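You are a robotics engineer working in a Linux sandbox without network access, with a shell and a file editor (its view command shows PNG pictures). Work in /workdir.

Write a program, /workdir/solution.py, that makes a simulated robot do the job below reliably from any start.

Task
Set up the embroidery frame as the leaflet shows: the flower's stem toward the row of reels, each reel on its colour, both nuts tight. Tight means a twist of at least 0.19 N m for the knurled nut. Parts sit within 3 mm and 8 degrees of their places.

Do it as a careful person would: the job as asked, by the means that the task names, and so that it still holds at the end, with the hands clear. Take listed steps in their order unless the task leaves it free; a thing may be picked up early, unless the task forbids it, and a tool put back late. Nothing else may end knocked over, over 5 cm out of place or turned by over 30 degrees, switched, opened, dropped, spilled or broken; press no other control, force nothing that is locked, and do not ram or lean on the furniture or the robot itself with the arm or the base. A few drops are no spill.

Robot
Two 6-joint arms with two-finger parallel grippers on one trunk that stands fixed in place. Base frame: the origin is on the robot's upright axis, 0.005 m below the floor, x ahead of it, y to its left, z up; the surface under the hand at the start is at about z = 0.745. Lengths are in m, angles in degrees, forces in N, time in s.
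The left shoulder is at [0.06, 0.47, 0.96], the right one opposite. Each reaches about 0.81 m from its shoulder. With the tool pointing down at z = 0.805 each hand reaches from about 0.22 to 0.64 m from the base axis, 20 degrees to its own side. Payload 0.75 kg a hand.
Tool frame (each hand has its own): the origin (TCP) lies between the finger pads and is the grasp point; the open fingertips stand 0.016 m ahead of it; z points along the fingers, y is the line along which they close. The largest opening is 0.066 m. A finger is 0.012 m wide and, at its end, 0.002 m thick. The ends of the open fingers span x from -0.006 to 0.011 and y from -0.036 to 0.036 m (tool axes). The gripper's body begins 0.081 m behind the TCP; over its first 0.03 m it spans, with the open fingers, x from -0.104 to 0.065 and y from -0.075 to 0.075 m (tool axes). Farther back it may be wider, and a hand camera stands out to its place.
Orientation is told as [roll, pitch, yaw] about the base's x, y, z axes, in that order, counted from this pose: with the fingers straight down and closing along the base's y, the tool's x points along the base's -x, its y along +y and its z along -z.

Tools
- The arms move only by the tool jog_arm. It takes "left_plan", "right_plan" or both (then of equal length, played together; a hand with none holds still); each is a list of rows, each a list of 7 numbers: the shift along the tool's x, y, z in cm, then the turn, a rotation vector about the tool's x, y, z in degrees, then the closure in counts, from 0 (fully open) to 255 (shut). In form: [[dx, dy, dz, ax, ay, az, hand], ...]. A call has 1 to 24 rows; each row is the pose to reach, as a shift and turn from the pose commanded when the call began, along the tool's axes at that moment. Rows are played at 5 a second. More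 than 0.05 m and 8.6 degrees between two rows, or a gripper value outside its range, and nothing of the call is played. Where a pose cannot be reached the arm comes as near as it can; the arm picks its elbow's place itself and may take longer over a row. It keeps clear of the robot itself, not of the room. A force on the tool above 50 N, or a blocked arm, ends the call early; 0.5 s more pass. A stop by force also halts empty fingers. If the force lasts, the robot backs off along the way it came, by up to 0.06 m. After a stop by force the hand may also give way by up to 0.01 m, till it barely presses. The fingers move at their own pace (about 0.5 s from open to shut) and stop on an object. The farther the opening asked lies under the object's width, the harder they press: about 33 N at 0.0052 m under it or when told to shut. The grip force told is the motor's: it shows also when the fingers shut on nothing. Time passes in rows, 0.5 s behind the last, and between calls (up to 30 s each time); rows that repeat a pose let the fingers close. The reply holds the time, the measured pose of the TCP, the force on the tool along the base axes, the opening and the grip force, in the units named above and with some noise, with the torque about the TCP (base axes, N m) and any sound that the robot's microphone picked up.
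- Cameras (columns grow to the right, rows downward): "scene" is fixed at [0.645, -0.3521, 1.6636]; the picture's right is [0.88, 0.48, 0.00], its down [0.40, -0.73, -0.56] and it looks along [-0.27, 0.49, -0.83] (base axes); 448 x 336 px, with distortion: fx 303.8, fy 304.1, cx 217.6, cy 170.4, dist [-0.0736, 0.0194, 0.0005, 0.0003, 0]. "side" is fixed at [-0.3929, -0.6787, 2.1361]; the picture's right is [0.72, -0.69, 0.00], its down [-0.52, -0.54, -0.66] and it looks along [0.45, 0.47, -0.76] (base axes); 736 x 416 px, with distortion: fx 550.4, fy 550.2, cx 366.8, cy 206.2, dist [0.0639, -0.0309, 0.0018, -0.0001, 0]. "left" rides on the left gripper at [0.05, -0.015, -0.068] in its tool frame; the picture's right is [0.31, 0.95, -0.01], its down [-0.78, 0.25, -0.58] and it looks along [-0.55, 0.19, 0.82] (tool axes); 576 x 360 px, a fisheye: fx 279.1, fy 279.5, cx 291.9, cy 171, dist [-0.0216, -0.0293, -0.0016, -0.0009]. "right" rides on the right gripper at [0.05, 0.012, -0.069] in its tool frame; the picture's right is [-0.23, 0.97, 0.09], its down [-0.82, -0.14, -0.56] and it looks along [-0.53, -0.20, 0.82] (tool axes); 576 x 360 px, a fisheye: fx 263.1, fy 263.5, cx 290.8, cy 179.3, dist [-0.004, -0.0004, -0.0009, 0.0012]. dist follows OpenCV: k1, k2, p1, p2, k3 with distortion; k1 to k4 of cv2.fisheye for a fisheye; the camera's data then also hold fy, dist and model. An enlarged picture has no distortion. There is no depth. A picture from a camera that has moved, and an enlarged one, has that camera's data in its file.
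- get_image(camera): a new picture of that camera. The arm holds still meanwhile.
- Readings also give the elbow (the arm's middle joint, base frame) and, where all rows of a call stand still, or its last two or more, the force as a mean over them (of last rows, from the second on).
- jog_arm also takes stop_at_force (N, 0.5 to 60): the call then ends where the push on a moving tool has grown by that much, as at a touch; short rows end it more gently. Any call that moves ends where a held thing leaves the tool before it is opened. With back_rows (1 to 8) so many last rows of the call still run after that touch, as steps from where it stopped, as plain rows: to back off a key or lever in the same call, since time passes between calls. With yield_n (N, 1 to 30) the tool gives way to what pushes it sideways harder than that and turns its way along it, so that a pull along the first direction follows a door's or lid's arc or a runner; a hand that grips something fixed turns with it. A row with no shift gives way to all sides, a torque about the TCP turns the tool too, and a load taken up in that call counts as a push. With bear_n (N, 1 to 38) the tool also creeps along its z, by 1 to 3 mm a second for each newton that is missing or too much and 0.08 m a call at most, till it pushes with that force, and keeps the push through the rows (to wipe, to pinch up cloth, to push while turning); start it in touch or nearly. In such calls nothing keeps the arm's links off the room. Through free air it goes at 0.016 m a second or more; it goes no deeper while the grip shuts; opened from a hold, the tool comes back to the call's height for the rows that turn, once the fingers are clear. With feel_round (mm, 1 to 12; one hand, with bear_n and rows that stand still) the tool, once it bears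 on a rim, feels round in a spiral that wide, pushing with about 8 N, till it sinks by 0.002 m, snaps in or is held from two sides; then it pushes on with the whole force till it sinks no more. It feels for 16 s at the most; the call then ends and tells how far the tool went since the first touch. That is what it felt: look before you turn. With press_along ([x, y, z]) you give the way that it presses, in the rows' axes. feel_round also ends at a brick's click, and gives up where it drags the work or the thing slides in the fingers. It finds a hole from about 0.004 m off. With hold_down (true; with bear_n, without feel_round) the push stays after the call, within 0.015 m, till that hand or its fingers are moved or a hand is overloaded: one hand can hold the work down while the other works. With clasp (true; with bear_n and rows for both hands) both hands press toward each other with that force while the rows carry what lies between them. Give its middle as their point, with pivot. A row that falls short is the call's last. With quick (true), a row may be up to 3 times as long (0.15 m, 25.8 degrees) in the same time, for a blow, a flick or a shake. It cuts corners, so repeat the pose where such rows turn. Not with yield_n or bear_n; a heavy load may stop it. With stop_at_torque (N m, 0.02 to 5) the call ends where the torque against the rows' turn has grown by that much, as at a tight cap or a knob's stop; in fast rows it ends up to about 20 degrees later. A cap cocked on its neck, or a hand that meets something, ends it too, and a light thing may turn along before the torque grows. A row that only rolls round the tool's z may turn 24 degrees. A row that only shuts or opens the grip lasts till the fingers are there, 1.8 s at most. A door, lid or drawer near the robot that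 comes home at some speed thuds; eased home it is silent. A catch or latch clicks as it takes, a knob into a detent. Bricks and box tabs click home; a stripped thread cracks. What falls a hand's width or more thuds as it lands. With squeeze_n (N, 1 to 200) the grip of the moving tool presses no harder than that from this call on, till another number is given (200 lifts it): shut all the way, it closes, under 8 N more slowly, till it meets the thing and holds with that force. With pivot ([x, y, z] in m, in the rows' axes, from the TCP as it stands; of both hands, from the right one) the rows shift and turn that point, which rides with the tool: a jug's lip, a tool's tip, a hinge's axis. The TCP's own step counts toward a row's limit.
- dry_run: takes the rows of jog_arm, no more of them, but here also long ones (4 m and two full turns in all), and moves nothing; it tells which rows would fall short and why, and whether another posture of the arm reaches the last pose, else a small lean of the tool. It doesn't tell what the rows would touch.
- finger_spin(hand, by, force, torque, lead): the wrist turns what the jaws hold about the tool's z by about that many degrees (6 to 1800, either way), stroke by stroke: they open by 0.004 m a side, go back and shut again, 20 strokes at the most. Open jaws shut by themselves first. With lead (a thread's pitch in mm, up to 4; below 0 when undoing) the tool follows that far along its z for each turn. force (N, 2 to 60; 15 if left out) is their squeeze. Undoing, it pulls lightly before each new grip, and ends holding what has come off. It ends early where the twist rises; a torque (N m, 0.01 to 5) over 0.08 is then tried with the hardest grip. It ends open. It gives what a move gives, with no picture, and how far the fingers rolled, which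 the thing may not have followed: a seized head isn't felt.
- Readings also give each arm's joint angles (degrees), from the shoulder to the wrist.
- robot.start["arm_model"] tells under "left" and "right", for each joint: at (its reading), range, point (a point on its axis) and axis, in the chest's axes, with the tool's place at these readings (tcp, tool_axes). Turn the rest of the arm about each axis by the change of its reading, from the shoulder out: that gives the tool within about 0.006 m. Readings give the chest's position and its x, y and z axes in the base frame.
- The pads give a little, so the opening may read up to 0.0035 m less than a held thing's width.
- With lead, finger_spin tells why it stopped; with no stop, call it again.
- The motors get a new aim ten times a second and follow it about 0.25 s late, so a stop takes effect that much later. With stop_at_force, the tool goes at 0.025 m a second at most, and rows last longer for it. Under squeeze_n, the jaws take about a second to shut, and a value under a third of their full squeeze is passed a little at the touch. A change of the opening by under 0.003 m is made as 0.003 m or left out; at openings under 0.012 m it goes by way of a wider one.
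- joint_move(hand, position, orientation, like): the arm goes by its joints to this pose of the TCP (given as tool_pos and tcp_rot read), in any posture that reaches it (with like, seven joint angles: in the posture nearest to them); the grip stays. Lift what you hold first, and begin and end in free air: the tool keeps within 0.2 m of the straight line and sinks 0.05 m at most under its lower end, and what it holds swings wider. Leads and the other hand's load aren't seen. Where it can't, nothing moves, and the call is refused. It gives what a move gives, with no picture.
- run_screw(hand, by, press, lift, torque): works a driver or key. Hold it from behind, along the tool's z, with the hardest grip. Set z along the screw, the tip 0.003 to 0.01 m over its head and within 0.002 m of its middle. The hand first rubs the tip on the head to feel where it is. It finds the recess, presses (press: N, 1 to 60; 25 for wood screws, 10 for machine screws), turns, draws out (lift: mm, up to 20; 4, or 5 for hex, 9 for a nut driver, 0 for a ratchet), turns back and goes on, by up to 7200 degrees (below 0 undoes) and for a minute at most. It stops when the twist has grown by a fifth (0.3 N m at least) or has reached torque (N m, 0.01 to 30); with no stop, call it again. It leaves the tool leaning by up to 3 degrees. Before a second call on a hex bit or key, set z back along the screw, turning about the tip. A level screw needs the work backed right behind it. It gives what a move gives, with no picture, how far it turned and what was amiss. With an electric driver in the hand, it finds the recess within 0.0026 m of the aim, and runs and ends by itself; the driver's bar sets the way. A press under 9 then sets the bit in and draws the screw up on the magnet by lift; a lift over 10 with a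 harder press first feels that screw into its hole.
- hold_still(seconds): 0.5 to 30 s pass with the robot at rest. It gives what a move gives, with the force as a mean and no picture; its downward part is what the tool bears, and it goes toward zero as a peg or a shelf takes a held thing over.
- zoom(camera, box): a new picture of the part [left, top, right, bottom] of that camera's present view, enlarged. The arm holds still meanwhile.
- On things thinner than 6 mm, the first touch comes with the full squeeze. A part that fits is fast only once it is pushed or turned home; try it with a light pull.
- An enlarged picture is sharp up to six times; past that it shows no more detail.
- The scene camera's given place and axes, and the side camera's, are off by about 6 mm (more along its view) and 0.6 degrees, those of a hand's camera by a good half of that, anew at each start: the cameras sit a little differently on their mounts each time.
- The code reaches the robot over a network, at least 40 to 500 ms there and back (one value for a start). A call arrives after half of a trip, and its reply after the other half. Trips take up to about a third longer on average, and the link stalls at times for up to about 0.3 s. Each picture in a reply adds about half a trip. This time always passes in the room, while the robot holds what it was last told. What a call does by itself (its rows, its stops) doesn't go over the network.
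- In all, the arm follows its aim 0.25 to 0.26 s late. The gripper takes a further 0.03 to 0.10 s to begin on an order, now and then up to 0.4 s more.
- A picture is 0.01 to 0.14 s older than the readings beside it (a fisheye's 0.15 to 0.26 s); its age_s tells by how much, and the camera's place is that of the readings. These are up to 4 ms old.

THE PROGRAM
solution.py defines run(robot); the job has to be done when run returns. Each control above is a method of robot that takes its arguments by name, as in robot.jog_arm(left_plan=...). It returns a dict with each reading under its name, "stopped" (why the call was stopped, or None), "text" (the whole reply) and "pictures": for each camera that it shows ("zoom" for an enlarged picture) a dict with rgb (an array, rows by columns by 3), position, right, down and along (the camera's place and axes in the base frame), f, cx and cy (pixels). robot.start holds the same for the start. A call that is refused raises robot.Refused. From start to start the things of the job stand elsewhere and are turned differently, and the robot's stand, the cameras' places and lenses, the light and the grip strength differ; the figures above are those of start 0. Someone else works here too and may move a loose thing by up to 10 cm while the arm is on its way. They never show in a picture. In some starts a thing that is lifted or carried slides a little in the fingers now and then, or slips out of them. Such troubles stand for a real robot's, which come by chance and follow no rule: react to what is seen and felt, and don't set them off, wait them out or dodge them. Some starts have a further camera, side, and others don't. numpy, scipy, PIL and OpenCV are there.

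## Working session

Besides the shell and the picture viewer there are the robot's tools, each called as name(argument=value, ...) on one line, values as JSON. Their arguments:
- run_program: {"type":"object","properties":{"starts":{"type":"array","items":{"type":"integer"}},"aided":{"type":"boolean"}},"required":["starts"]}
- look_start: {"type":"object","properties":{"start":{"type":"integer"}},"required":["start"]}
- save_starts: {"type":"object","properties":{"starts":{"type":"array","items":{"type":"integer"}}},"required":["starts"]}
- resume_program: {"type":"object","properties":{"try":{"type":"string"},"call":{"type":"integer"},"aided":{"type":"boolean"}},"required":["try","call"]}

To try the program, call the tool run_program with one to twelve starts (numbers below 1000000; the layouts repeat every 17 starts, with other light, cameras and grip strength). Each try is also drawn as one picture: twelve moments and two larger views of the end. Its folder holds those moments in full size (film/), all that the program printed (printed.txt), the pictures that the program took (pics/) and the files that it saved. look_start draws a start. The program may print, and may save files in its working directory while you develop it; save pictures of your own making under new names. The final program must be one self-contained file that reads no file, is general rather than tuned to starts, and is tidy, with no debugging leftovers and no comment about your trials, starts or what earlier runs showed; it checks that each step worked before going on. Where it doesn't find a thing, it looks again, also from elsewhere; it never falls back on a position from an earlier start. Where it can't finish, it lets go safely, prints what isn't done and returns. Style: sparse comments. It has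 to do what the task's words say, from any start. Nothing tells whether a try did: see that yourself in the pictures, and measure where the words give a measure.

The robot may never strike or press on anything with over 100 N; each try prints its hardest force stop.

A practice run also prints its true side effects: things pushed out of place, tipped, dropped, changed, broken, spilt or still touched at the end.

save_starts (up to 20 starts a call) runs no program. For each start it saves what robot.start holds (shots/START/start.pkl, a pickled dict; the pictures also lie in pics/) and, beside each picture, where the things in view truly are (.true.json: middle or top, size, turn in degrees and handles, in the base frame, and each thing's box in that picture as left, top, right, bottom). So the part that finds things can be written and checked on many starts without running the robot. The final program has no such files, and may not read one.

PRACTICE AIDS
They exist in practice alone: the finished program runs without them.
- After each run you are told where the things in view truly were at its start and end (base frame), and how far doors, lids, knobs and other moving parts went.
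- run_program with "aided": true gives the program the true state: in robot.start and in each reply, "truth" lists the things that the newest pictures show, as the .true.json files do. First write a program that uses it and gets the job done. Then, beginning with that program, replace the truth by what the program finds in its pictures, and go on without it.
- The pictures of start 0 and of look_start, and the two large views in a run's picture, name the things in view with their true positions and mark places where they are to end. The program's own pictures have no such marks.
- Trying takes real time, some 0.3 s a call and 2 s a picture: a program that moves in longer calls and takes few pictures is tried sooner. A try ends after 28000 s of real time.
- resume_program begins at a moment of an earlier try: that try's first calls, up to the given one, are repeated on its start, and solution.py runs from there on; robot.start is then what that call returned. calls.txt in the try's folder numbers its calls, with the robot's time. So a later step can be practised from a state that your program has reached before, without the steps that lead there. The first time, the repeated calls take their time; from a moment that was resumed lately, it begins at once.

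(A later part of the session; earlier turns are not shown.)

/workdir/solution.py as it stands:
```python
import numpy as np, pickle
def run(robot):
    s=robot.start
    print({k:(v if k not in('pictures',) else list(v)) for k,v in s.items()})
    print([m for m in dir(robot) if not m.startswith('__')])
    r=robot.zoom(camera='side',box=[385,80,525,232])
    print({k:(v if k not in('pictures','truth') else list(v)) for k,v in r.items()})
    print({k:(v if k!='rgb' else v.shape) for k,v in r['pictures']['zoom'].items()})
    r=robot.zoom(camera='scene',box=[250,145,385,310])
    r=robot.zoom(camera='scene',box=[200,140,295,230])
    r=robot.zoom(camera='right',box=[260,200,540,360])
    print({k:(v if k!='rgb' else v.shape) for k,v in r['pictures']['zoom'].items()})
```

View /workdir/pics/ov1.png

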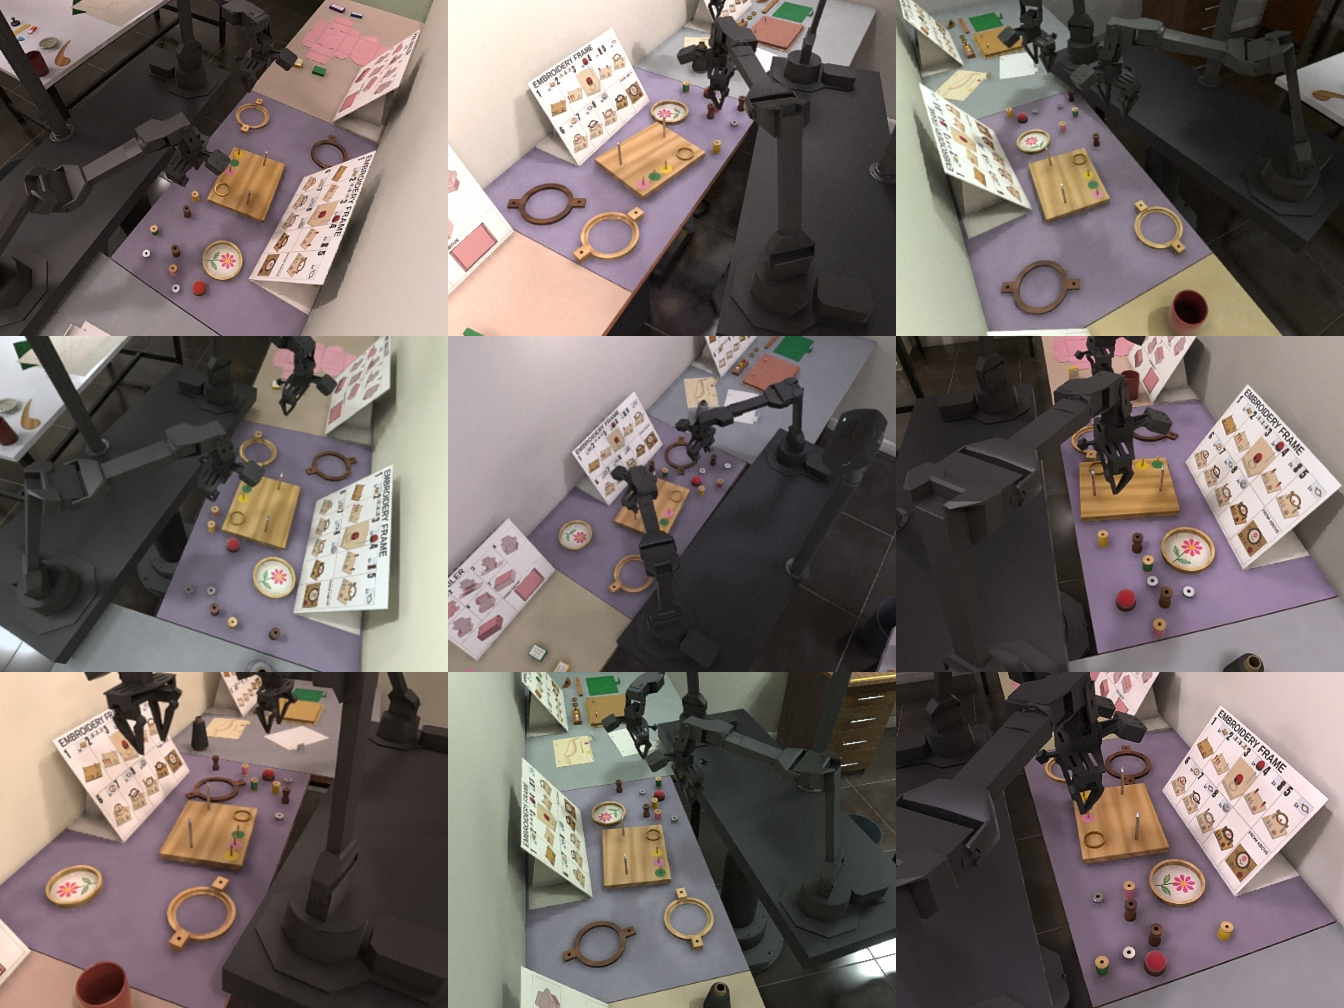

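View /workdir/pics/ov2.png

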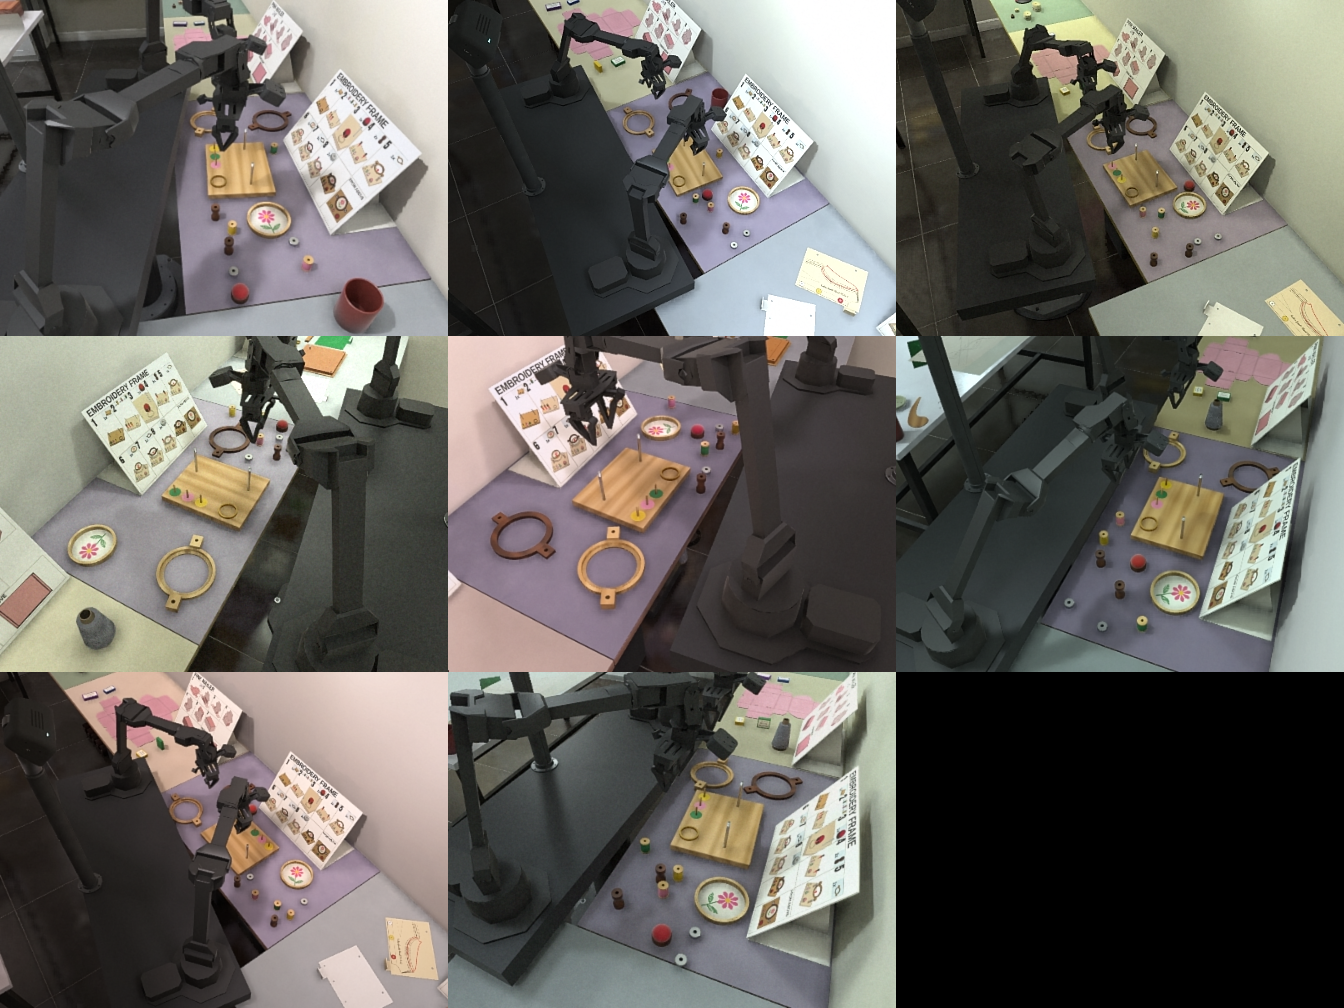

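```bash
cd /workdir; cat > ov2.py <<'E'
import pickle,json,numpy as np,cv2,glob
def things(s):
    th={}
    for f in glob.glob(f'shots/{s}/pics/*.true.json'):
        for t in json.load(open(f))['things']:
            th[(t['name'],tuple(t['centre']))]=t
    return list(th.values())
if __name__=='__main__':
  ims=[]
  for s in range(17):
    st=pickle.load(open(f'shots/{s}/start.pkl','rb'))
    im=np.full((330,480,3),255,np.uint8)
    P=lambda x,y:(int(240-y*350),int(325-x*350))
    row=[]
    for t in things(s):
        x,y,z=t['centre'];a=np.radians(t['yaw']);sx,sy,_=t['size']
        u=np.array([np.cos(a),np.sin(a)]);v=np.array([-u[1],u[0]])
        pts=np.array([P(*(np.array([x,y])+u*sx/2*i+v*sy/2*j)) for i,j in((1,1),(1,-1),(-1,-1),(-1,1))])
        cv2.polylines(im,[pts],True,(0,0,0));
        if sx>.1: cv2.line(im,P(x,y),P(*(np.array([x,y])-v*sy/2)),(255,0,0))
        n=t['name']
        cv2.putText(im,n.split()[-1][:6] if 'reel' not in n else n[:1],P(x,y),0,.35,(0,0,200))
        if any(k in n for k in('base','cradle','clamp','hooped','frame leaflet')): row.append(f"{n.split()[-1][:4]} {x:.2f},{y:.2f},{t['yaw']:.0f}"+(f" s={sx:.3f} z={t['foot_top_z'][0]}" if 'base' in n else ''))
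        if t['tilt']: print('TILT',t)
    for y in(.47,-.47):
        cv2.circle(im,P(.06,y),4,(0,128,0),-1);cv2.circle(im,P(.06,y),int(.6*350),(0,128,0));
    cv2.putText(im,str(s),(5,20),0,.7,(0,0,0))
    print(s,' | '.join(sorted(row)))
    ims.append(im)
  ims.append(ims[0]*0)
  cv2.imwrite('pics/top1.png',np.vstack([np.hstack(ims[i:i+3]) for i in (0,3,6)]))
  cv2.imwrite('pics/top2.png',np.vstack([np.hstack(ims[i:i+3]) for i in (9,12,15)]))
E
python3 ov2.py
```

```text
0 base 0.46,0.19,-85 s=0.245 z=0.745 | crad 0.34,0.49,-85 | embr 0.52,-0.10,-62 | leaf 0.71,0.09,-93 | ring 0.68,0.45,-81
1 base 0.49,0.04,-119 s=0.276 z=0.745 | crad 0.51,0.36,-119 | embr 0.50,-0.22,-71 | ring 0.73,0.30,17
2 base 0.48,-0.01,-108 s=0.241 z=0.737 | crad 0.38,0.30,-96 | embr 0.46,-0.25,-171 | leaf 0.68,-0.22,-100 | ring 0.72,0.23,-38
3 base 0.44,0.09,-82 s=0.267 z=0.733 | crad 0.31,0.34,-66 | embr 0.57,-0.12,-47 | leaf 0.72,0.02,-81 | ring 0.60,0.41,45
4 base 0.43,0.05,-79 s=0.280 z=0.741 | crad 0.31,0.34,-105 | embr 0.61,0.35,108 | leaf 0.70,-0.06,-88 | ring 0.50,-0.26,124
5 base 0.41,0.07,172 s=0.278 z=0.735 | crad 0.36,0.33,-106 | embr 0.51,-0.18,-63 | leaf 0.73,-0.06,-90 | ring 0.57,0.36,-46
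6 base 0.42,0.20,-75 s=0.249 z=0.733 | crad 0.31,0.45,-89 | embr 0.60,0.52,-41 | leaf 0.73,0.14,-82 | ring 0.52,-0.01,54
7 base 0.47,0.04,-102 s=0.256 z=0.734 | crad 0.39,0.33,-96 | embr 0.50,-0.20,-67 | leaf 0.72,-0.06,-96 | ring 0.66,0.33,-174
8 base 0.46,0.06,-99 s=0.274 z=0.747 | crad 0.40,0.36,-98 | embr 0.53,-0.20,-105 | leaf 0.74,-0.07,-90 | ring 0.59,0.31,-107
9 base 0.38,0.10,-84 s=0.241 z=0.741 | crad 0.27,0.37,-108 | embr 0.46,-0.10,17 | leaf 0.68,0.08,-78 | ring 0.50,0.39,35
10 base 0.39,-0.11,-90 s=0.252 z=0.746 | crad 0.31,0.21,-78 | embr 0.52,-0.36,-46 | leaf 0.69,-0.17,-86 | ring 0.54,0.22,48
11 base 0.45,-0.12,-78 s=0.257 z=0.732 | crad 0.36,0.16,-83 | embr 0.60,-0.32,-85 | ring 0.56,0.22,109
12 base 0.47,0.05,174 s=0.269 z=0.743 | crad 0.43,0.35,-83 | embr 0.71,0.37,-7 | ring 0.53,-0.22,84
13 base 0.45,0.18,-97 s=0.257 z=0.745 | crad 0.38,0.43,-66 | embr 0.49,-0.12,-48 | leaf 0.71,0.03,-95 | ring 0.63,0.42,165
14 base 0.41,0.17,-89 s=0.271 z=0.746 | crad 0.26,0.44,-94 | embr 0.48,-0.10,-63 | leaf 0.65,0.06,-89 | ring 0.58,0.43,39
15 base 0.41,0.02,104 s=0.268 z=0.731 | crad 0.27,0.28,-77 | embr 0.56,-0.22,-37 | ring 0.51,0.28,17
16 base 0.40,0.06,-85 s=0.278 z=0.737 | crad 0.28,0.32,-96 | embr 0.49,-0.20,-53 | leaf 0.66,-0.06,-87 | ring 0.50,0.35,42
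```

View /workdir/pics/top1.png

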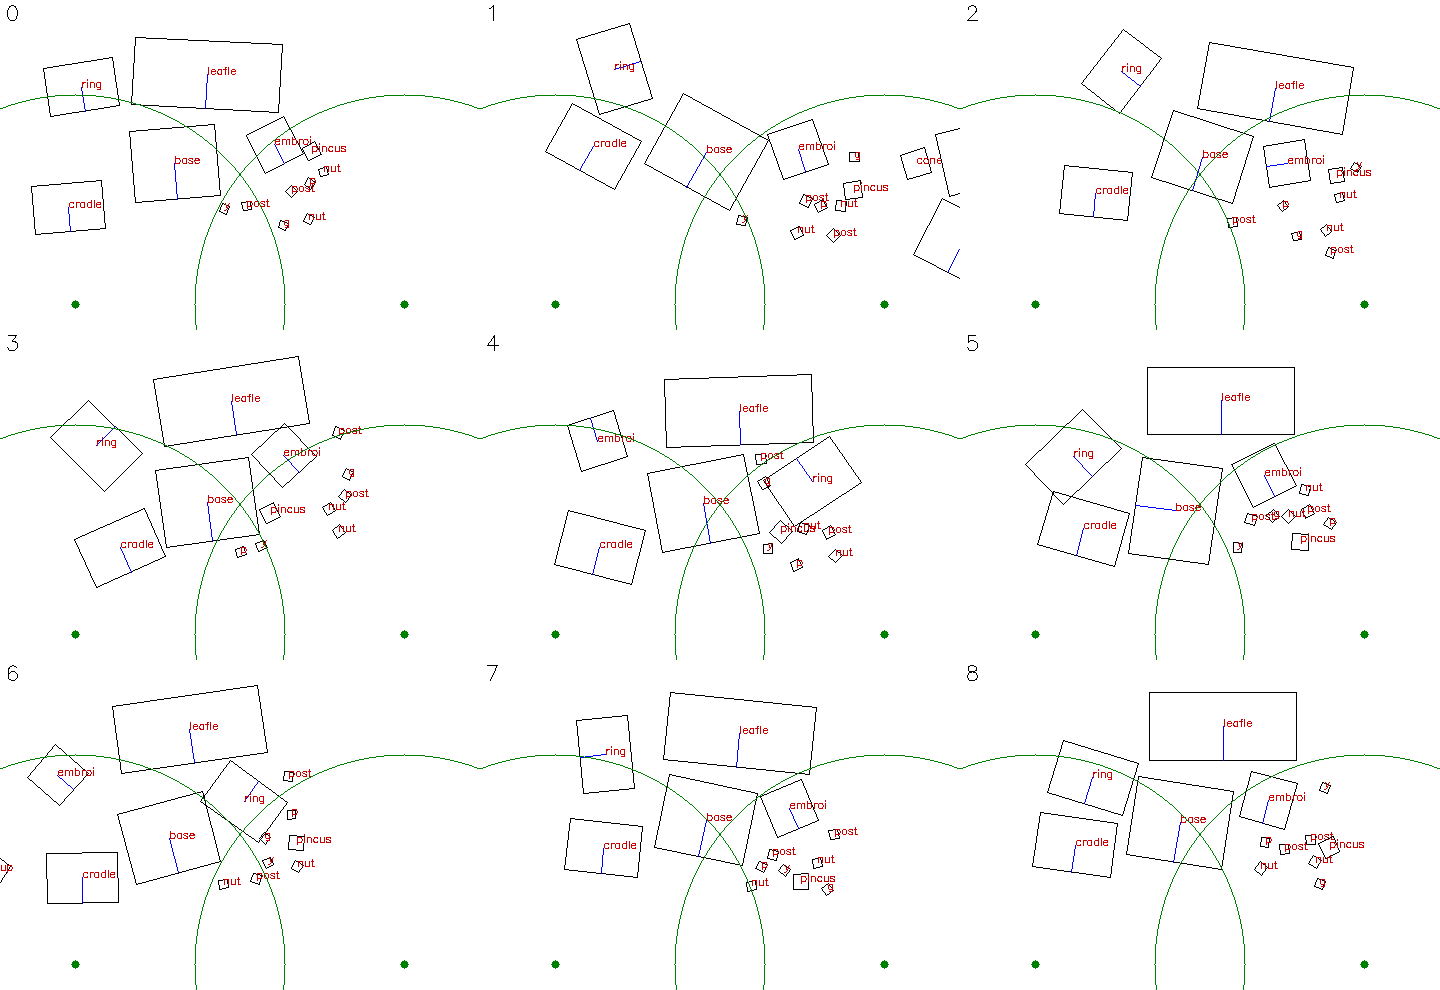

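View /workdir/pics/top2.png

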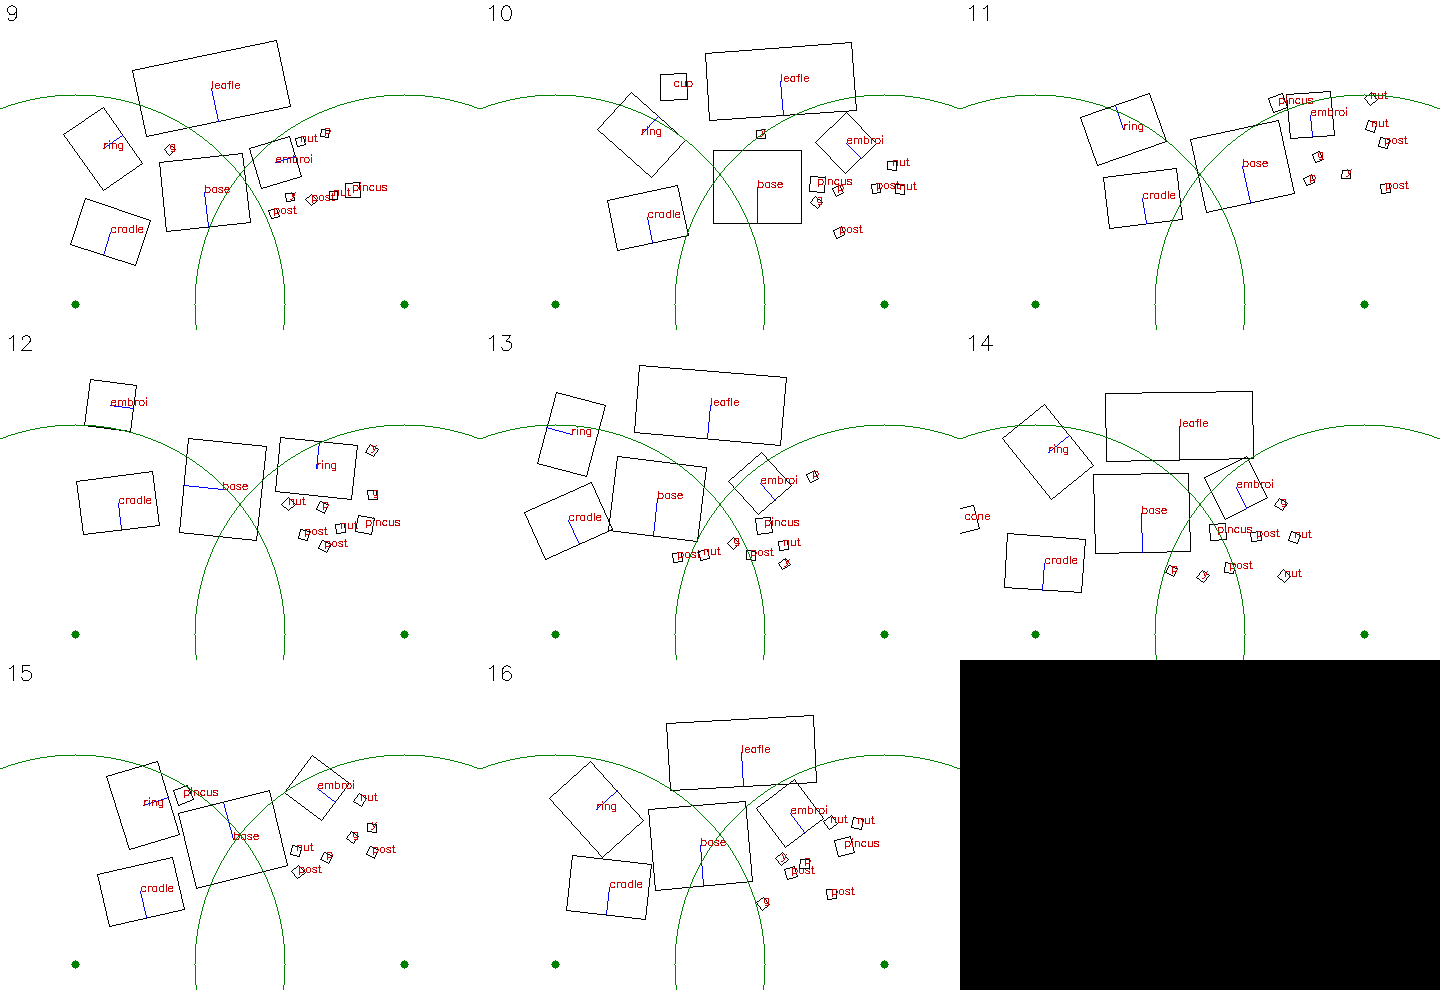

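```bash
cd /workdir; mkdir -p dev; cat > dev/lib0.py <<'E'
import numpy as np, pickle, time, os
from scipy.spatial.transform import Rotation as Rot
R0=np.diag([-1.,1,-1])
def rpy2R(r): return Rot.from_euler('xyz',r,degrees=True).as_matrix()@R0
def R2rpy(R): return Rot.from_matrix(R@R0).as_euler('xyz',degrees=True)
class Rb:
    def __init__(s,robot):
        s.r=robot; s.last=dict(robot.start); s.log=[('start',{},robot.start)]; s.grip={'left':0,'right':0}
    def call(s,name,**k):
        t=time.time()
        r=getattr(s.r,name)(**k)
        s.log.append((name,k,r))
        s.last.update(r)
        s.dt=time.time()-t
        return r
    def pose(s,h): return np.array(s.last[h+'_tool_pos']),rpy2R(s.last[h+'_tcp_rot'])
    def show(s,h,tag=''):
        l=s.last;print(tag,l['time_s'],l[h+'_tool_pos'],l[h+'_tcp_rot'],'F',l[h+'_contact_force'],'T',l[h+'_ft_torque'],'w',l[h+'_gripper_width'],l[h+'_gripper_force'],l[h+'_joint angles'],l['stopped'],'%.1fs'%s.dt)
    def rel(s,h,dp,dR=np.eye(3),step=.025,hold=0,**k):
        p,R=s.pose(h)
        d=R.T@np.array(dp,float); w=Rot.from_matrix(R.T@dR@R).as_rotvec(degrees=True)
        n=int(min(24-hold,max(1,np.ceil(np.linalg.norm(d)/step),np.ceil(np.linalg.norm(w)/6))))
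        rows=[[*(d*100*min(i,n)/n),*(w*min(i,n)/n),s.grip[h]] for i in range(1,n+1+hold)]
        rows=[[float(x) for x in r] for r in rows]
        return s.call('jog_arm',**{h+'_plan':rows},**k)
    def go(s,h,p,R,it=2,**k):
        for i in range(it):
            p0,Rc=s.pose(h)
            r=s.rel(h,np.array(p)-p0,R@Rc.T,**k)
        return r
    def save(s): pickle.dump(s.log,open('log.pkl','wb'))
def down(yaw,tilt=0):
    return Rot.from_euler('ZY',[yaw,-tilt],degrees=True).as_matrix()@R0
E
cat dev/lib0.py > solution.py; cat >> solution.py <<'E'
def run(robot):
    b=Rb(robot); print(os.getcwd(),os.cpu_count())
    h='right'
    r=b.rel(h,[0,-.1,0]); print(r['text']); print(list(r['pictures'])); b.show(h)
    for i in range(6):
        b.rel(h,[.001,0,0]); b.show(h,'+x')
    for i in range(10):
        b.rel(h,[-.001,0,0]); b.show(h,'-x')
    for i in range(8):
        b.rel(h,[0,0,.002]); b.show(h,'+z')
    for i in range(12):
        b.rel(h,[0,0,-.002]); b.show(h,'-z')
    b.call('hold_still',seconds=2); b.show(h,'hold')
    r=b.call('get_image',camera='right'); print(r['text'],b.dt,list(r))
    for g in (50,100,150,200,230,255,0):
        b.grip[h]=g; b.rel(h,[0,0,0]); b.show(h,'g%d'%g)
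        if g in(150,255): b.call('get_image',camera='right')
    r=b.call('zoom',camera='right',box=[200,90,380,270]); print(r['text'],b.dt,{k:(v if k!='rgb' else v.shape) for k,v in r['pictures']['zoom'].items()})
    r=b.call('zoom',camera='right',box=[100,20,160,80]); print(r['text'],b.dt,{k:(v if k!='rgb' else v.shape) for k,v in r['pictures']['zoom'].items()})
    r=b.call('dry_run',right_plan=[[-40,0,0,0,0,0,0]]); print(r['text'])
    r=b.call('joint_move',hand='right',position=[.4,-.2,.95],orientation=[0,0,40]); print(r['text']); b.show(h)
    b.save()
E
```

```text
(no output)
```

run_program(starts=[0], aided=true)

```text
start 0: the program ran to its end; ended at 58 s after 52 calls; force stops 0; side effects: none; picture: runs/003_start0/film.png
truly, at the start (base frame, m): hoop frame base middle [0.461, 0.186, 0.799], turned -85.0 degrees; frame post middle [0.381, -0.148, 0.768], turned -134.0 degrees; frame post middle [0.34, -0.019, 0.768], turned -80.0 degrees; hoop cradle middle [0.336, 0.49, 0.754], turned -85.0 degrees; hooped flower embroidery middle [0.515, -0.099, 0.752], turned -62.0 degrees; clamp ring middle [0.679, 0.453, 0.75], turned -81.0 degrees; yellow floss reel middle [0.332, 0.045, 0.763], turned 160.0 degrees; green floss reel middle [0.284, -0.124, 0.763], turned -112.0 degrees; pink floss reel middle [0.404, -0.199, 0.763], turned -35.0 degrees; pincushion middle [0.497, -0.205, 0.762], turned -62.0 degrees; knurled nut middle [0.302, -0.197, 0.752], turned 152.0 degrees; knurled nut middle [0.438, -0.239, 0.752], turned -72.0 degrees; embroidery frame leaflet middle [0.715, 0.094, 0.877], turned -93.0 degrees
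truly, at the end (base frame, m): hoop frame base middle [0.461, 0.186, 0.799], turned -85.0 degrees; frame post middle [0.381, -0.148, 0.768], turned -134.0 degrees; frame post middle [0.34, -0.019, 0.768], turned -80.0 degrees; hoop cradle middle [0.336, 0.49, 0.754], turned -85.0 degrees; hooped flower embroidery middle [0.515, -0.099, 0.752], turned -62.0 degrees; clamp ring middle [0.679, 0.453, 0.75], turned -81.0 degrees; yellow floss reel middle [0.332, 0.045, 0.763], turned 160.0 degrees; green floss reel middle [0.284, -0.124, 0.763], turned -112.0 degrees; pink floss reel middle [0.404, -0.199, 0.763], turned -35.0 degrees; pincushion middle [0.497, -0.205, 0.762], turned -62.0 degrees; knurled nut middle [0.302, -0.197, 0.752], turned 152.0 degrees; knurled nut middle [0.438, -0.239, 0.752], turned -72.0 degrees; grey thread cone middle [0.627, -0.367, 0.803], turned -111.0 degrees; blank card middle [0.342, -0.542, 0.758], turned -85.0 degrees; embroidery frame leaflet middle [0.715, 0.094, 0.877], turned -93.0 degrees
01 0.0 [52.0, 25.0, 0.0, 75.7, 0.1, 80.2, 52.0] None 0.5s
g150 48.5 [0.3505, -0.0975, 0.9514] [-0.7, 0.6, -0.1] F [2.2, 1.5, 0.2] T [0.04, 0.06, 0.01] w 0.027 0.1 [52.0, 25.0, 0.0, 75.7, 0.0, 80.2, 52.1] None 0.6s
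g200 50.3 [0.3507, -0.0976, 0.9514] [-0.8, 0.5, -0.1] F [4.0, 3.7, 1.0] T [-0.04, 0.15, 0.02] w 0.0141 0.0 [52.0, 25.0, 0.0, 75.7, 0.0, 80.2, 52.1] None 0.7s
g230 51.6 [0.3508, -0.0977, 0.9514] [-0.8, 0.5, -0.1] F [4.2, 4.9, 1.2] T [-0.02, 0.13, 0.0] w 0.0061 0.1 [52.0, 25.0, 0.0, 75.7, -0.1, 80.2, 52.1] None 0.5s
g255 52.7 [0.3506, -0.0975, 0.9514] [-0.8, 0.4, -0.1] F [1.5, 1.4, -0.5] T [-0.01, 0.1, 0.0] w 0.0 25.7 [52.1, 25.0, 0.0, 75.7, -0.1, 80.2, 52.2] None 0.4s
g0 54.8 [0.3507, -0.0972, 0.9509] [-0.7, 0.4, -0.1] F [2.1, 2.9, -1.1] T [0.21, -0.07, 0.05] w 0.0659 0.1 [52.1, 25.0, 0.0, 75.7, 0.0, 80.1, 52.2] None 0.6s
2.94 times; it has an f, cx and cy of its own 1.017554521560669 {'position': array([ 0.301 , -0.0841,  1.0198]), 'right': array([ 0.2288,  0.9673, -0.11  ]), 'down': array([ 0.8189, -0.1301,  0.5589]), 'along': array([ 0.5263, -0.2179, -0.8219]), 'f': 773.9, 'cx': 290.6, 'cy': 285.4, 'age_s': 0.205, 'rgb': (576, 576, 3)}
4.43 times; it has an f, cx and cy of its own 0.7544214725494385 {'position': array([ 0.301 , -0.0841,  1.0198]), 'right': array([ 0.2288,  0.9673, -0.11  ]), 'down': array([ 0.8189, -0.1301,  0.5589]), 'along': array([ 0.5263, -0.2179, -0.8219]), 'f': 1165.5, 'cx': 1246.1, 'cy': 1061.2, 'age_s': 0.229, 'rgb': (576, 576, 3)}
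right hand would fall short: row 1 (row 1: the arm is stretched; short by 0.255 m and 0.0 degrees; no clear posture reaches the last pose from here)
time_s: 58.1
left_tool_pos: [0.3763, 0.35, 1.045]
left_tcp_rot: [0.3, 0.6, -0.1]
left_contact_force: [-1.0, 0.9, -1.5]
left_ft_torque: [-0.11, -0.21, 0.0]
left_gripper_width: 0.0659
left_gripper_force: 0.0
left_joint angles: [20.8, -3.5, 0.0, 97.0, 0.0, 87.1, 20.7]
left_elbow: [0.0981, 0.4549, 1.263]
right_tool_pos: [0.3986, -0.1996, 0.9325]
right_tcp_rot: [0.1, 2.3, 40.0]
right_contact_force: [11.3, 9.7, 0.7]
right_ft_torque: [-0.15, 0.16, -0.01]
right_gripper_width: 0.0659
right_gripper_force: 0.0
right_joint angles: [38.6, 19.4, 0.0, 88.3, 0.0, 74.7, -1.5]
right_elbow: [0.182, -0.373, 1.223]
chest position: [-0.0, 0.0001, 0.96]
chest axes: [[1.0, 0.0, 0.0], [0.0, 1.0, 0.0], [0.0, 0.0, 1.0]]
 58.1 [0.3986, -0.1996, 0.9325] [0.1, 2.3, 40.0] F [11.3, 9.7, 0.7] T [-0.15, 0.16, -0.01] w 0.0659 0.0 [38.6, 19.4, 0.0, 88.3, 0.0, 74.7, -1.5] None 0.7s
```

```bash
cd /workdir; ls runs runs/*/; cat $(ls -d runs/* | tail -1)/printed.txt | cut -c1-260
```

```text
runs:
002_start0
003_start0

runs/002_start0/:
calls.txt
film
film.png
pics
printed.txt
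solution.py

runs/003_start0/:
calls.txt
film
film.png
log.pkl
pics
printed.txt
solution.py
/workdir/runs/003_start0 2
time_s: 1.5
left_tool_pos: [0.3763, 0.35, 1.045]
left_tcp_rot: [0.3, 0.6, -0.1]
left_contact_force: [-0.5, 0.4, -1.3]
left_ft_torque: [-0.14, -0.22, 0.03]
left_gripper_width: 0.0659
left_gripper_force: 0.1
left_joint angles: [20.8, -3.5, 0.0, 97.0, 0.0, 87.1, 20.7]
left_elbow: [0.0981, 0.4549, 1.263]
right_tool_pos: [0.355, -0.095, 0.951]
right_tcp_rot: [-1.4, 1.2, 0.0]
right_contact_force: [10.3, 13.9, 1.3]
right_ft_torque: [-0.18, 0.12, -0.03]
right_gripper_width: 0.0659
right_gripper_force: 0.0
right_joint angles: [51.8, 26.8, 0.0, 72.9, 0.1, 82.2, 51.7]
right_elbow: [0.176, -0.3221, 1.2011]
right joints allow a turn about the tool's z of: [120.0, -220.0]
chest position: [-0.0, 0.0001, 0.96]
chest axes: [[1.0, 0.0, 0.0], [0.0, 1.0, 0.0], [0.0, 0.0, 1.0]]
[]
 1.5 [0.355, -0.095, 0.951] [-1.4, 1.2, 0.0] F [10.3, 13.9, 1.3] T [-0.18, 0.12, -0.03] w 0.0659 0.0 [51.8, 26.8, 0.0, 72.9, 0.1, 82.2, 51.7] None 0.6s
+x 2.6 [0.3549, -0.0955, 0.9505] [-1.4, 1.3, 0.0] F [10.8, 14.1, 1.9] T [-0.26, 0.14, -0.02] w 0.0659 0.0 [51.7, 26.7, 0.0, 73.2, 0.1, 82.1, 51.6] None 0.3s
+x 3.7 [0.3553, -0.0958, 0.9505] [-1.4, 1.3, 0.0] F [8.3, 12.1, 0.9] T [-0.19, 0.13, -0.01] w 0.0659 0.0 [51.7, 26.7, 0.0, 73.2, 0.1, 82.1, 51.5] None 0.4s
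+x 4.8 [0.3558, -0.0962, 0.9505] [-1.4, 1.3, 0.0] F [9.0, 11.5, 0.9] T [-0.24, 0.07, -0.01] w 0.0659 0.0 [51.6, 26.7, 0.0, 73.2, 0.1, 82.1, 51.4] None 0.3s
+x 5.9 [0.3563, -0.0966, 0.9505] [-1.4, 1.3, 0.0] F [7.3, 11.7, 1.2] T [-0.23, 0.12, 0.01] w 0.0659 0.0 [51.5, 26.7, 0.0, 73.2, 0.1, 82.1, 51.4] None 0.4s
+x 7.0 [0.3572, -0.0974, 0.9504] [-1.4, 1.3, 0.1] F [4.3, 5.9, -2.1] T [-0.15, 0.02, 0.0] w 0.0659 0.0 [51.4, 26.7, 0.0, 73.2, 0.2, 82.1, 51.2] None 0.5s
+x 8.1 [0.3582, -0.0979, 0.9505] [-1.4, 1.3, 0.1] F [-0.4, 0.1, -3.6] T [0.0, -0.11, -0.03] w 0.0659 0.0 [51.2, 26.7, 0.0, 73.2, 0.2, 82.1, 51.1] None 0.4s
-x 9.2 [0.3583, -0.0979, 0.9505] [-1.4, 1.3, 0.1] F [5.5, 6.0, -1.7] T [-0.1, 0.02, 0.0] w 0.0659 0.0 [51.2, 26.7, 0.0, 73.2, 0.2, 82.1, 51.1] None 0.4s
-x 10.3 [0.3583, -0.0979, 0.9505] [-1.4, 1.3, 0.1] F [4.5, 6.2, -1.9] T [-0.13, -0.01, 0.02] w 0.0659 0.1 [51.2, 26.7, 0.0, 73.2, 0.2, 82.1, 51.1] None 0.4s
-x 11.4 [0.3583, -0.098, 0.9505] [-1.4, 1.3, 0.1] F [8.9, 11.4, 1.1] T [-0.22, 0.07, 0.02] w 0.0659 0.1 [51.2, 26.7, 0.0, 73.2, 0.2, 82.1, 51.1] None 0.4s
-x 12.5 [0.358, -0.098, 0.9504] [-1.4, 1.3, 0.0] F [11.3, 12.5, 1.2] T [-0.2, 0.14, 0.04] w 0.0659 0.1 [51.2, 26.6, 0.0, 73.2, 0.2, 82.1, 51.1] None 0.5s
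-x 13.6 [0.3569, -0.0984, 0.9507] [-1.4, 1.3, 0.0] F [11.0, 13.8, 1.6] T [-0.26, 0.14, 0.03] w 0.0659 0.0 [51.3, 26.4, 0.0, 73.6, 0.2, 81.9, 51.2] None 0.4s
-x 14.7 [0.3553, -0.0981, 0.9509] [-1.4, 1.3, 0.0] F [11.7, 13.0, 1.9] T [-0.27, 0.1, -0.01] w 0.0659 0.1 [51.5, 26.2, 0.0, 73.8, 0.2, 81.9, 51.4] None 0.4s
-x 15.8 [0.3537, -0.0979, 0.9512] [-1.4, 1.3, 0.0] F [10.6, 13.2, 1.3] T [-0.22, 0.16, 0.05] w 0.0659 0.1 [51.7, 26.1, 0.0, 74.0, 0.2, 81.8, 51.6] None 0.4s
-x 16.9 [0.3537, -0.0979, 0.9511] [-1.4, 1.3, 0.0] F [10.7, 13.2, 1.6] T [-0.24, 0.18, 0.0] w 0.0659 0.2 [51.7, 26.1, 0.0, 74.0, 0.2, 81.8, 51.6] None 0.4s
-x 18.0 [0.3524, -0.0985, 0.9503] [-1.5, 1.3, 0.0] F [11.3, 13.3, 1.9] T [-0.22, 0.13, 0.04] w 0.0659 0.0 [51.7, 25.9, 0.0, 74.5, 0.2, 81.6, 51.7] None 0.5s
-x 19.1 [0.3517, -0.098, 0.95] [-1.5, 1.3, 0.0] F [10.7, 13.1, 1.1] T [-0.2, 0.1, 0.04] w 0.0659 0.0 [51.8, 25.9, 0.0, 74.5, 0.2, 81.6, 51.8] None 0.4s
+z 20.1 [0.3515, -0.098, 0.9515] [-1.4, 1.2, 0.0] F [7.3, 7.7, -2.4] T [0.15, -0.19, 0.02] w 0.0659 0.1 [51.9, 25.7, 0.0, 74.5, 0.2, 81.6, 51.8] None 0.4s
+z 21.2 [0.351, -0.0987, 0.9519] [-1.5, 1.4, 0.0] F [3.4, 3.6, -3.5] T [0.17, -0.24, 0.05] w 0.0659 0.1 [51.9, 25.6, 0.0, 74.5, 0.2, 81.9, 51.8] None 0.4s
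+z 22.3 [0.3495, -0.0997, 0.9537] [-1.7, 1.5, -0.1] F [2.0, 2.3, -4.2] T [0.23, -0.15, -0.01] w 0.0659 0.0 [51.9, 25.5, 0.0, 74.5, 0.2, 82.3, 51.9] None 0.4s
+z 23.4 [0.349, -0.1002, 0.9546] [-1.9, 1.6, -0.1] F [0.3, -1.3, -7.3] T [0.24, -0.1, 0.03] w 0.0659 0.1 [51.9, 25.4, 0.0, 74.4, 0.2, 82.7, 51.9] None 0.5s
+z 24.5 [0.3493, -0.0997, 0.9564] [-1.8, 1.6, -0.1] F [0.4, 0.3, -6.6] T [0.22, -0.15, 0.0] w 0.0659 0.0 [52.0, 25.4, 0.0, 74.1, 0.2, 83.0, 51.9] None 0.4s
+z 25.6 [0.3487, -0.1002, 0.9586] [-1.9, 1.6, -0.1] F [0.2, 0.1, -7.0] T [0.23, -0.14, 0.02] w 0.0659 0.0 [52.0, 25.2, 0.0, 73.9, 0.2, 83.3, 51.9] None 0.4s
+z 26.7 [0.3488, -0.1002, 0.9603] [-1.9, 1.6, -0.1] F [0.3, -0.6, -8.2] T [0.22, -0.12, 0.01] w 0.0659 0.0 [52.0, 25.1, 0.0, 73.8, 0.2, 83.6, 51.9] None 0.4s
+z 27.8 [0.3488, -0.1003, 0.962] [-1.8, 1.6, -0.1] F [0.1, 0.0, -6.4] T [0.26, -0.19, 0.02] w 0.0659 0.1 [52.0, 25.0, 0.0, 73.6, 0.2, 83.8, 51.9] None 0.4s
-z 28.9 [0.3488, -0.1003, 0.962] [-1.8, 1.6, -0.1] F [2.8, 3.6, -4.8] T [0.0, 0.05, -0.02] w 0.0659 0.1 [52.0, 25.0, 0.0, 73.6, 0.2, 83.9, 51.9] None 0.6s
-z 30.0 [0.3491, -0.0998, 0.9621] [-1.7, 1.5, -0.1] F [3.5, 4.6, -1.0] T [-0.19, 0.21, 0.02] w 0.0659 0.0 [52.0, 25.0, 0.0, 73.6, 0.2, 83.7, 51.9] None 0.4s
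-z 31.1 [0.3499, -0.0989, 0.9623] [-1.4, 1.3, -0.1] F [7.5, 8.9, 1.3] T [-0.17, 0.21, 0.05] w 0.0659 0.1 [52.0, 25.0, 0.0, 73.6, 0.2, 83.3, 51.9] None 0.4s
-z 32.1 [0.3503, -0.098, 0.962] [-1.2, 1.1, -0.1] F [9.3, 12.5, 2.5] T [-0.19, 0.17, 0.04] w 0.0659 0.0 [52.0, 25.0, 0.0, 73.6, 0.2, 83.0, 52.0] None 0.4s
-z 33.2 [0.3501, -0.0985, 0.9595] [-1.2, 1.1, -0.1] F [9.4, 11.2, 3.2] T [-0.18, 0.2, -0.02] w 0.0659 0.0 [52.0, 25.0, 0.0, 74.1, 0.2, 82.5, 52.0] None 0.4s
-z 34.3 [0.3504, -0.0981, 0.9594] [-1.0, 1.0, -0.1] F [8.9, 10.1, 2.5] T [-0.21, 0.24, 0.01] w 0.0659 0.1 [52.0, 25.0, 0.0, 74.1, 0.2, 82.3, 52.0] None 0.6s
-z 35.4 [0.3509, -0.0971, 0.9591] [-0.9, 0.8, -0.1] F [7.2, 9.9, 3.0] T [-0.14, 0.21, 0.04] w 0.0659 0.0 [52.0, 25.0, 0.0, 74.2, 0.2, 82.1, 52.0] None 0.4s
-z 36.5 [0.3501, -0.098, 0.9564] [-1.0, 0.9, -0.1] F [7.1, 11.2, 2.5] T [-0.21, 0.16, -0.02] w 0.0659 0.1 [52.0, 25.0, 0.0, 74.7, 0.2, 81.7, 52.0] None 0.4s
-z 37.6 [0.3503, -0.0977, 0.9559] [-0.9, 0.8, -0.1] F [7.9, 9.9, 2.6] T [-0.17, 0.22, -0.05] w 0.0659 0.1 [52.0, 25.0, 0.0, 74.8, 0.2, 81.5, 52.0] None 0.4s
-z 38.7 [0.3506, -0.0973, 0.9549] [-0.8, 0.8, 0.0] F [7.1, 10.0, 2.6] T [-0.18, 0.21, 0.0] w 0.0659 0.1 [52.0, 25.0, 0.0, 75.0, 0.2, 81.1, 52.0] None 0.4s
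-z 39.8 [0.3507, -0.0972, 0.9543] [-0.6, 0.6, 0.0] F [8.0, 7.7, 2.9] T [-0.19, 0.16, 0.0] w 0.0659 0.0 [52.0, 25.0, 0.0, 75.1, 0.2, 80.8, 52.0] None 0.6s
-z 40.9 [0.3509, -0.0973, 0.9523] [-0.6, 0.6, 0.0] F [6.9, 8.4, 2.7] T [-0.23, 0.22, -0.02] w 0.0659 0.1 [52.0, 25.0, 0.0, 75.5, 0.2, 80.4, 52.0] None 0.4s
hold 43.8 [0.3509, -0.0973, 0.9523] [-0.6, 0.6, 0.0] F [7.0, 8.1, 4.1] T [-0.18, 0.21, 0.01] w 0.0659 0.1 [52.0, 25.0, 0.0, 75.5, 0.2, 80.4, 52.0] None 1.0s
taken 1.0725526809692383 ['stopped', 'text', 'taken', 'truth', 'pictures']
g50 45.7 [0.3506, -0.0976, 0.9514] [-0.7, 0.6, -0.1] F [6.7, 7.6, 3.6] T [-0.17, 0.2, 0.01] w 0.053 0.1 [52.0, 25.0, 0.0, 75.7, 0.1, 80.2, 52.0] None 0.6s
g100 47.0 [0.3507, -0.0976, 0.9514] [-0.7, 0.6, -0.1] F [3.1, 4.7, 0.5] T [-0.06, 0.09, 0.01] w 0.0401 0.0 [52.0, 25.0, 0.0, 75.7, 0.1, 80.2, 52.0] None 0.5s
g150 48.5 [0.3505, -0.0975, 0.9514] [-0.7, 0.6, -0.1] F [2.2, 1.5, 0.2] T [0.04, 0.06, 0.01] w 0.027 0.1 [52.0, 25.0, 0.0, 75.7, 0.0, 80.2, 52.1] None 0.6s
g200 50.3 [0.3507, -0.0976, 0.9514] [-0.8, 0.5, -0.1] F [4.0, 3.7, 1.0] T [-0.04, 0.15, 0.02] w 0.0141 0.0 [52.0, 25.0, 0.0, 75.7, 0.0, 80.2, 52.1] None 0.7s
g230 51.6 [0.3508, -0.0977, 0.9514] [-0.8, 0.5, -0.1] F [4.2, 4.9, 1.2] T [-0.02, 0.13, 0.0] w 0.0061 0.1 [52.0, 25.0, 0.0, 75.7, -0.1, 80.2, 52.1] None 0.5s
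g255 52.7 [0.3506, -0.0975, 0.9514] [-0.8, 0.4, -0.1] F [1.5, 1.4, -0.5] T [-0.01, 0.1, 0.0] w 0.0 25.7 [52.1, 25.0, 0.0, 75.7, -0.1, 80.2, 52.2] None 0.4s
g0 54.8 [0.3507, -0.0972, 0.9509] [-0.7, 0.4, -0.1] F [2.1, 2.9, -1.1] T [0.21, -0.07, 0.05] w 0.0659 0.1 [52.1, 25.0, 0.0, 75.7, 0.0, 80.1, 52.2] None 0.6s
2.94 times; it has an f, cx and cy of its own 1.017554521560669 {'position': array([ 0.301 , -0.0841,  1.0198]), 'right': array([ 0.2288,  0.9673, -0.11  ]), 'down': array([ 0.8189, -0.1301,  0.5589]), 'along': array([ 0.5263, -0.2179, -0.8219]), 'f': 773.9, '
4.43 times; it has an f, cx and cy of its own 0.7544214725494385 {'position': array([ 0.301 , -0.0841,  1.0198]), 'right': array([ 0.2288,  0.9673, -0.11  ]), 'down': array([ 0.8189, -0.1301,  0.5589]), 'along': array([ 0.5263, -0.2179, -0.8219]), 'f': 1165.5,
right hand would fall short: row 1 (row 1: the arm is stretched; short by 0.255 m and 0.0 degrees; no clear posture reaches the last pose from here)
time_s: 58.1
left_tool_pos: [0.3763, 0.35, 1.045]
left_tcp_rot: [0.3, 0.6, -0.1]
left_contact_force: [-1.0, 0.9, -1.5]
left_ft_torque: [-0.11, -0.21, 0.0]
left_gripper_width: 0.0659
left_gripper_force: 0.0
left_joint angles: [20.8, -3.5, 0.0, 97.0, 0.0, 87.1, 20.7]
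left_elbow: [0.0981, 0.4549, 1.263]
right_tool_pos: [0.3986, -0.1996, 0.9325]
right_tcp_rot: [0.1, 2.3, 40.0]
right_contact_force: [11.3, 9.7, 0.7]
right_ft_torque: [-0.15, 0.16, -0.01]
right_gripper_width: 0.0659
right_gripper_force: 0.0
right_joint angles: [38.6, 19.4, 0.0, 88.3, 0.0, 74.7, -1.5]
right_elbow: [0.182, -0.373, 1.223]
chest position: [-0.0, 0.0001, 0.96]
chest axes: [[1.0, 0.0, 0.0], [0.0, 1.0, 0.0], [0.0, 0.0, 1.0]]
 58.1 [0.3986, -0.1996, 0.9325] [0.1, 2.3, 40.0] F [11.3, 9.7, 0.7] T [-0.15, 0.16, -0.01] w 0.0659 0.0 [38.6, 19.4, 0.0, 88.3, 0.0, 74.7, -1.5] None 0.7s
```

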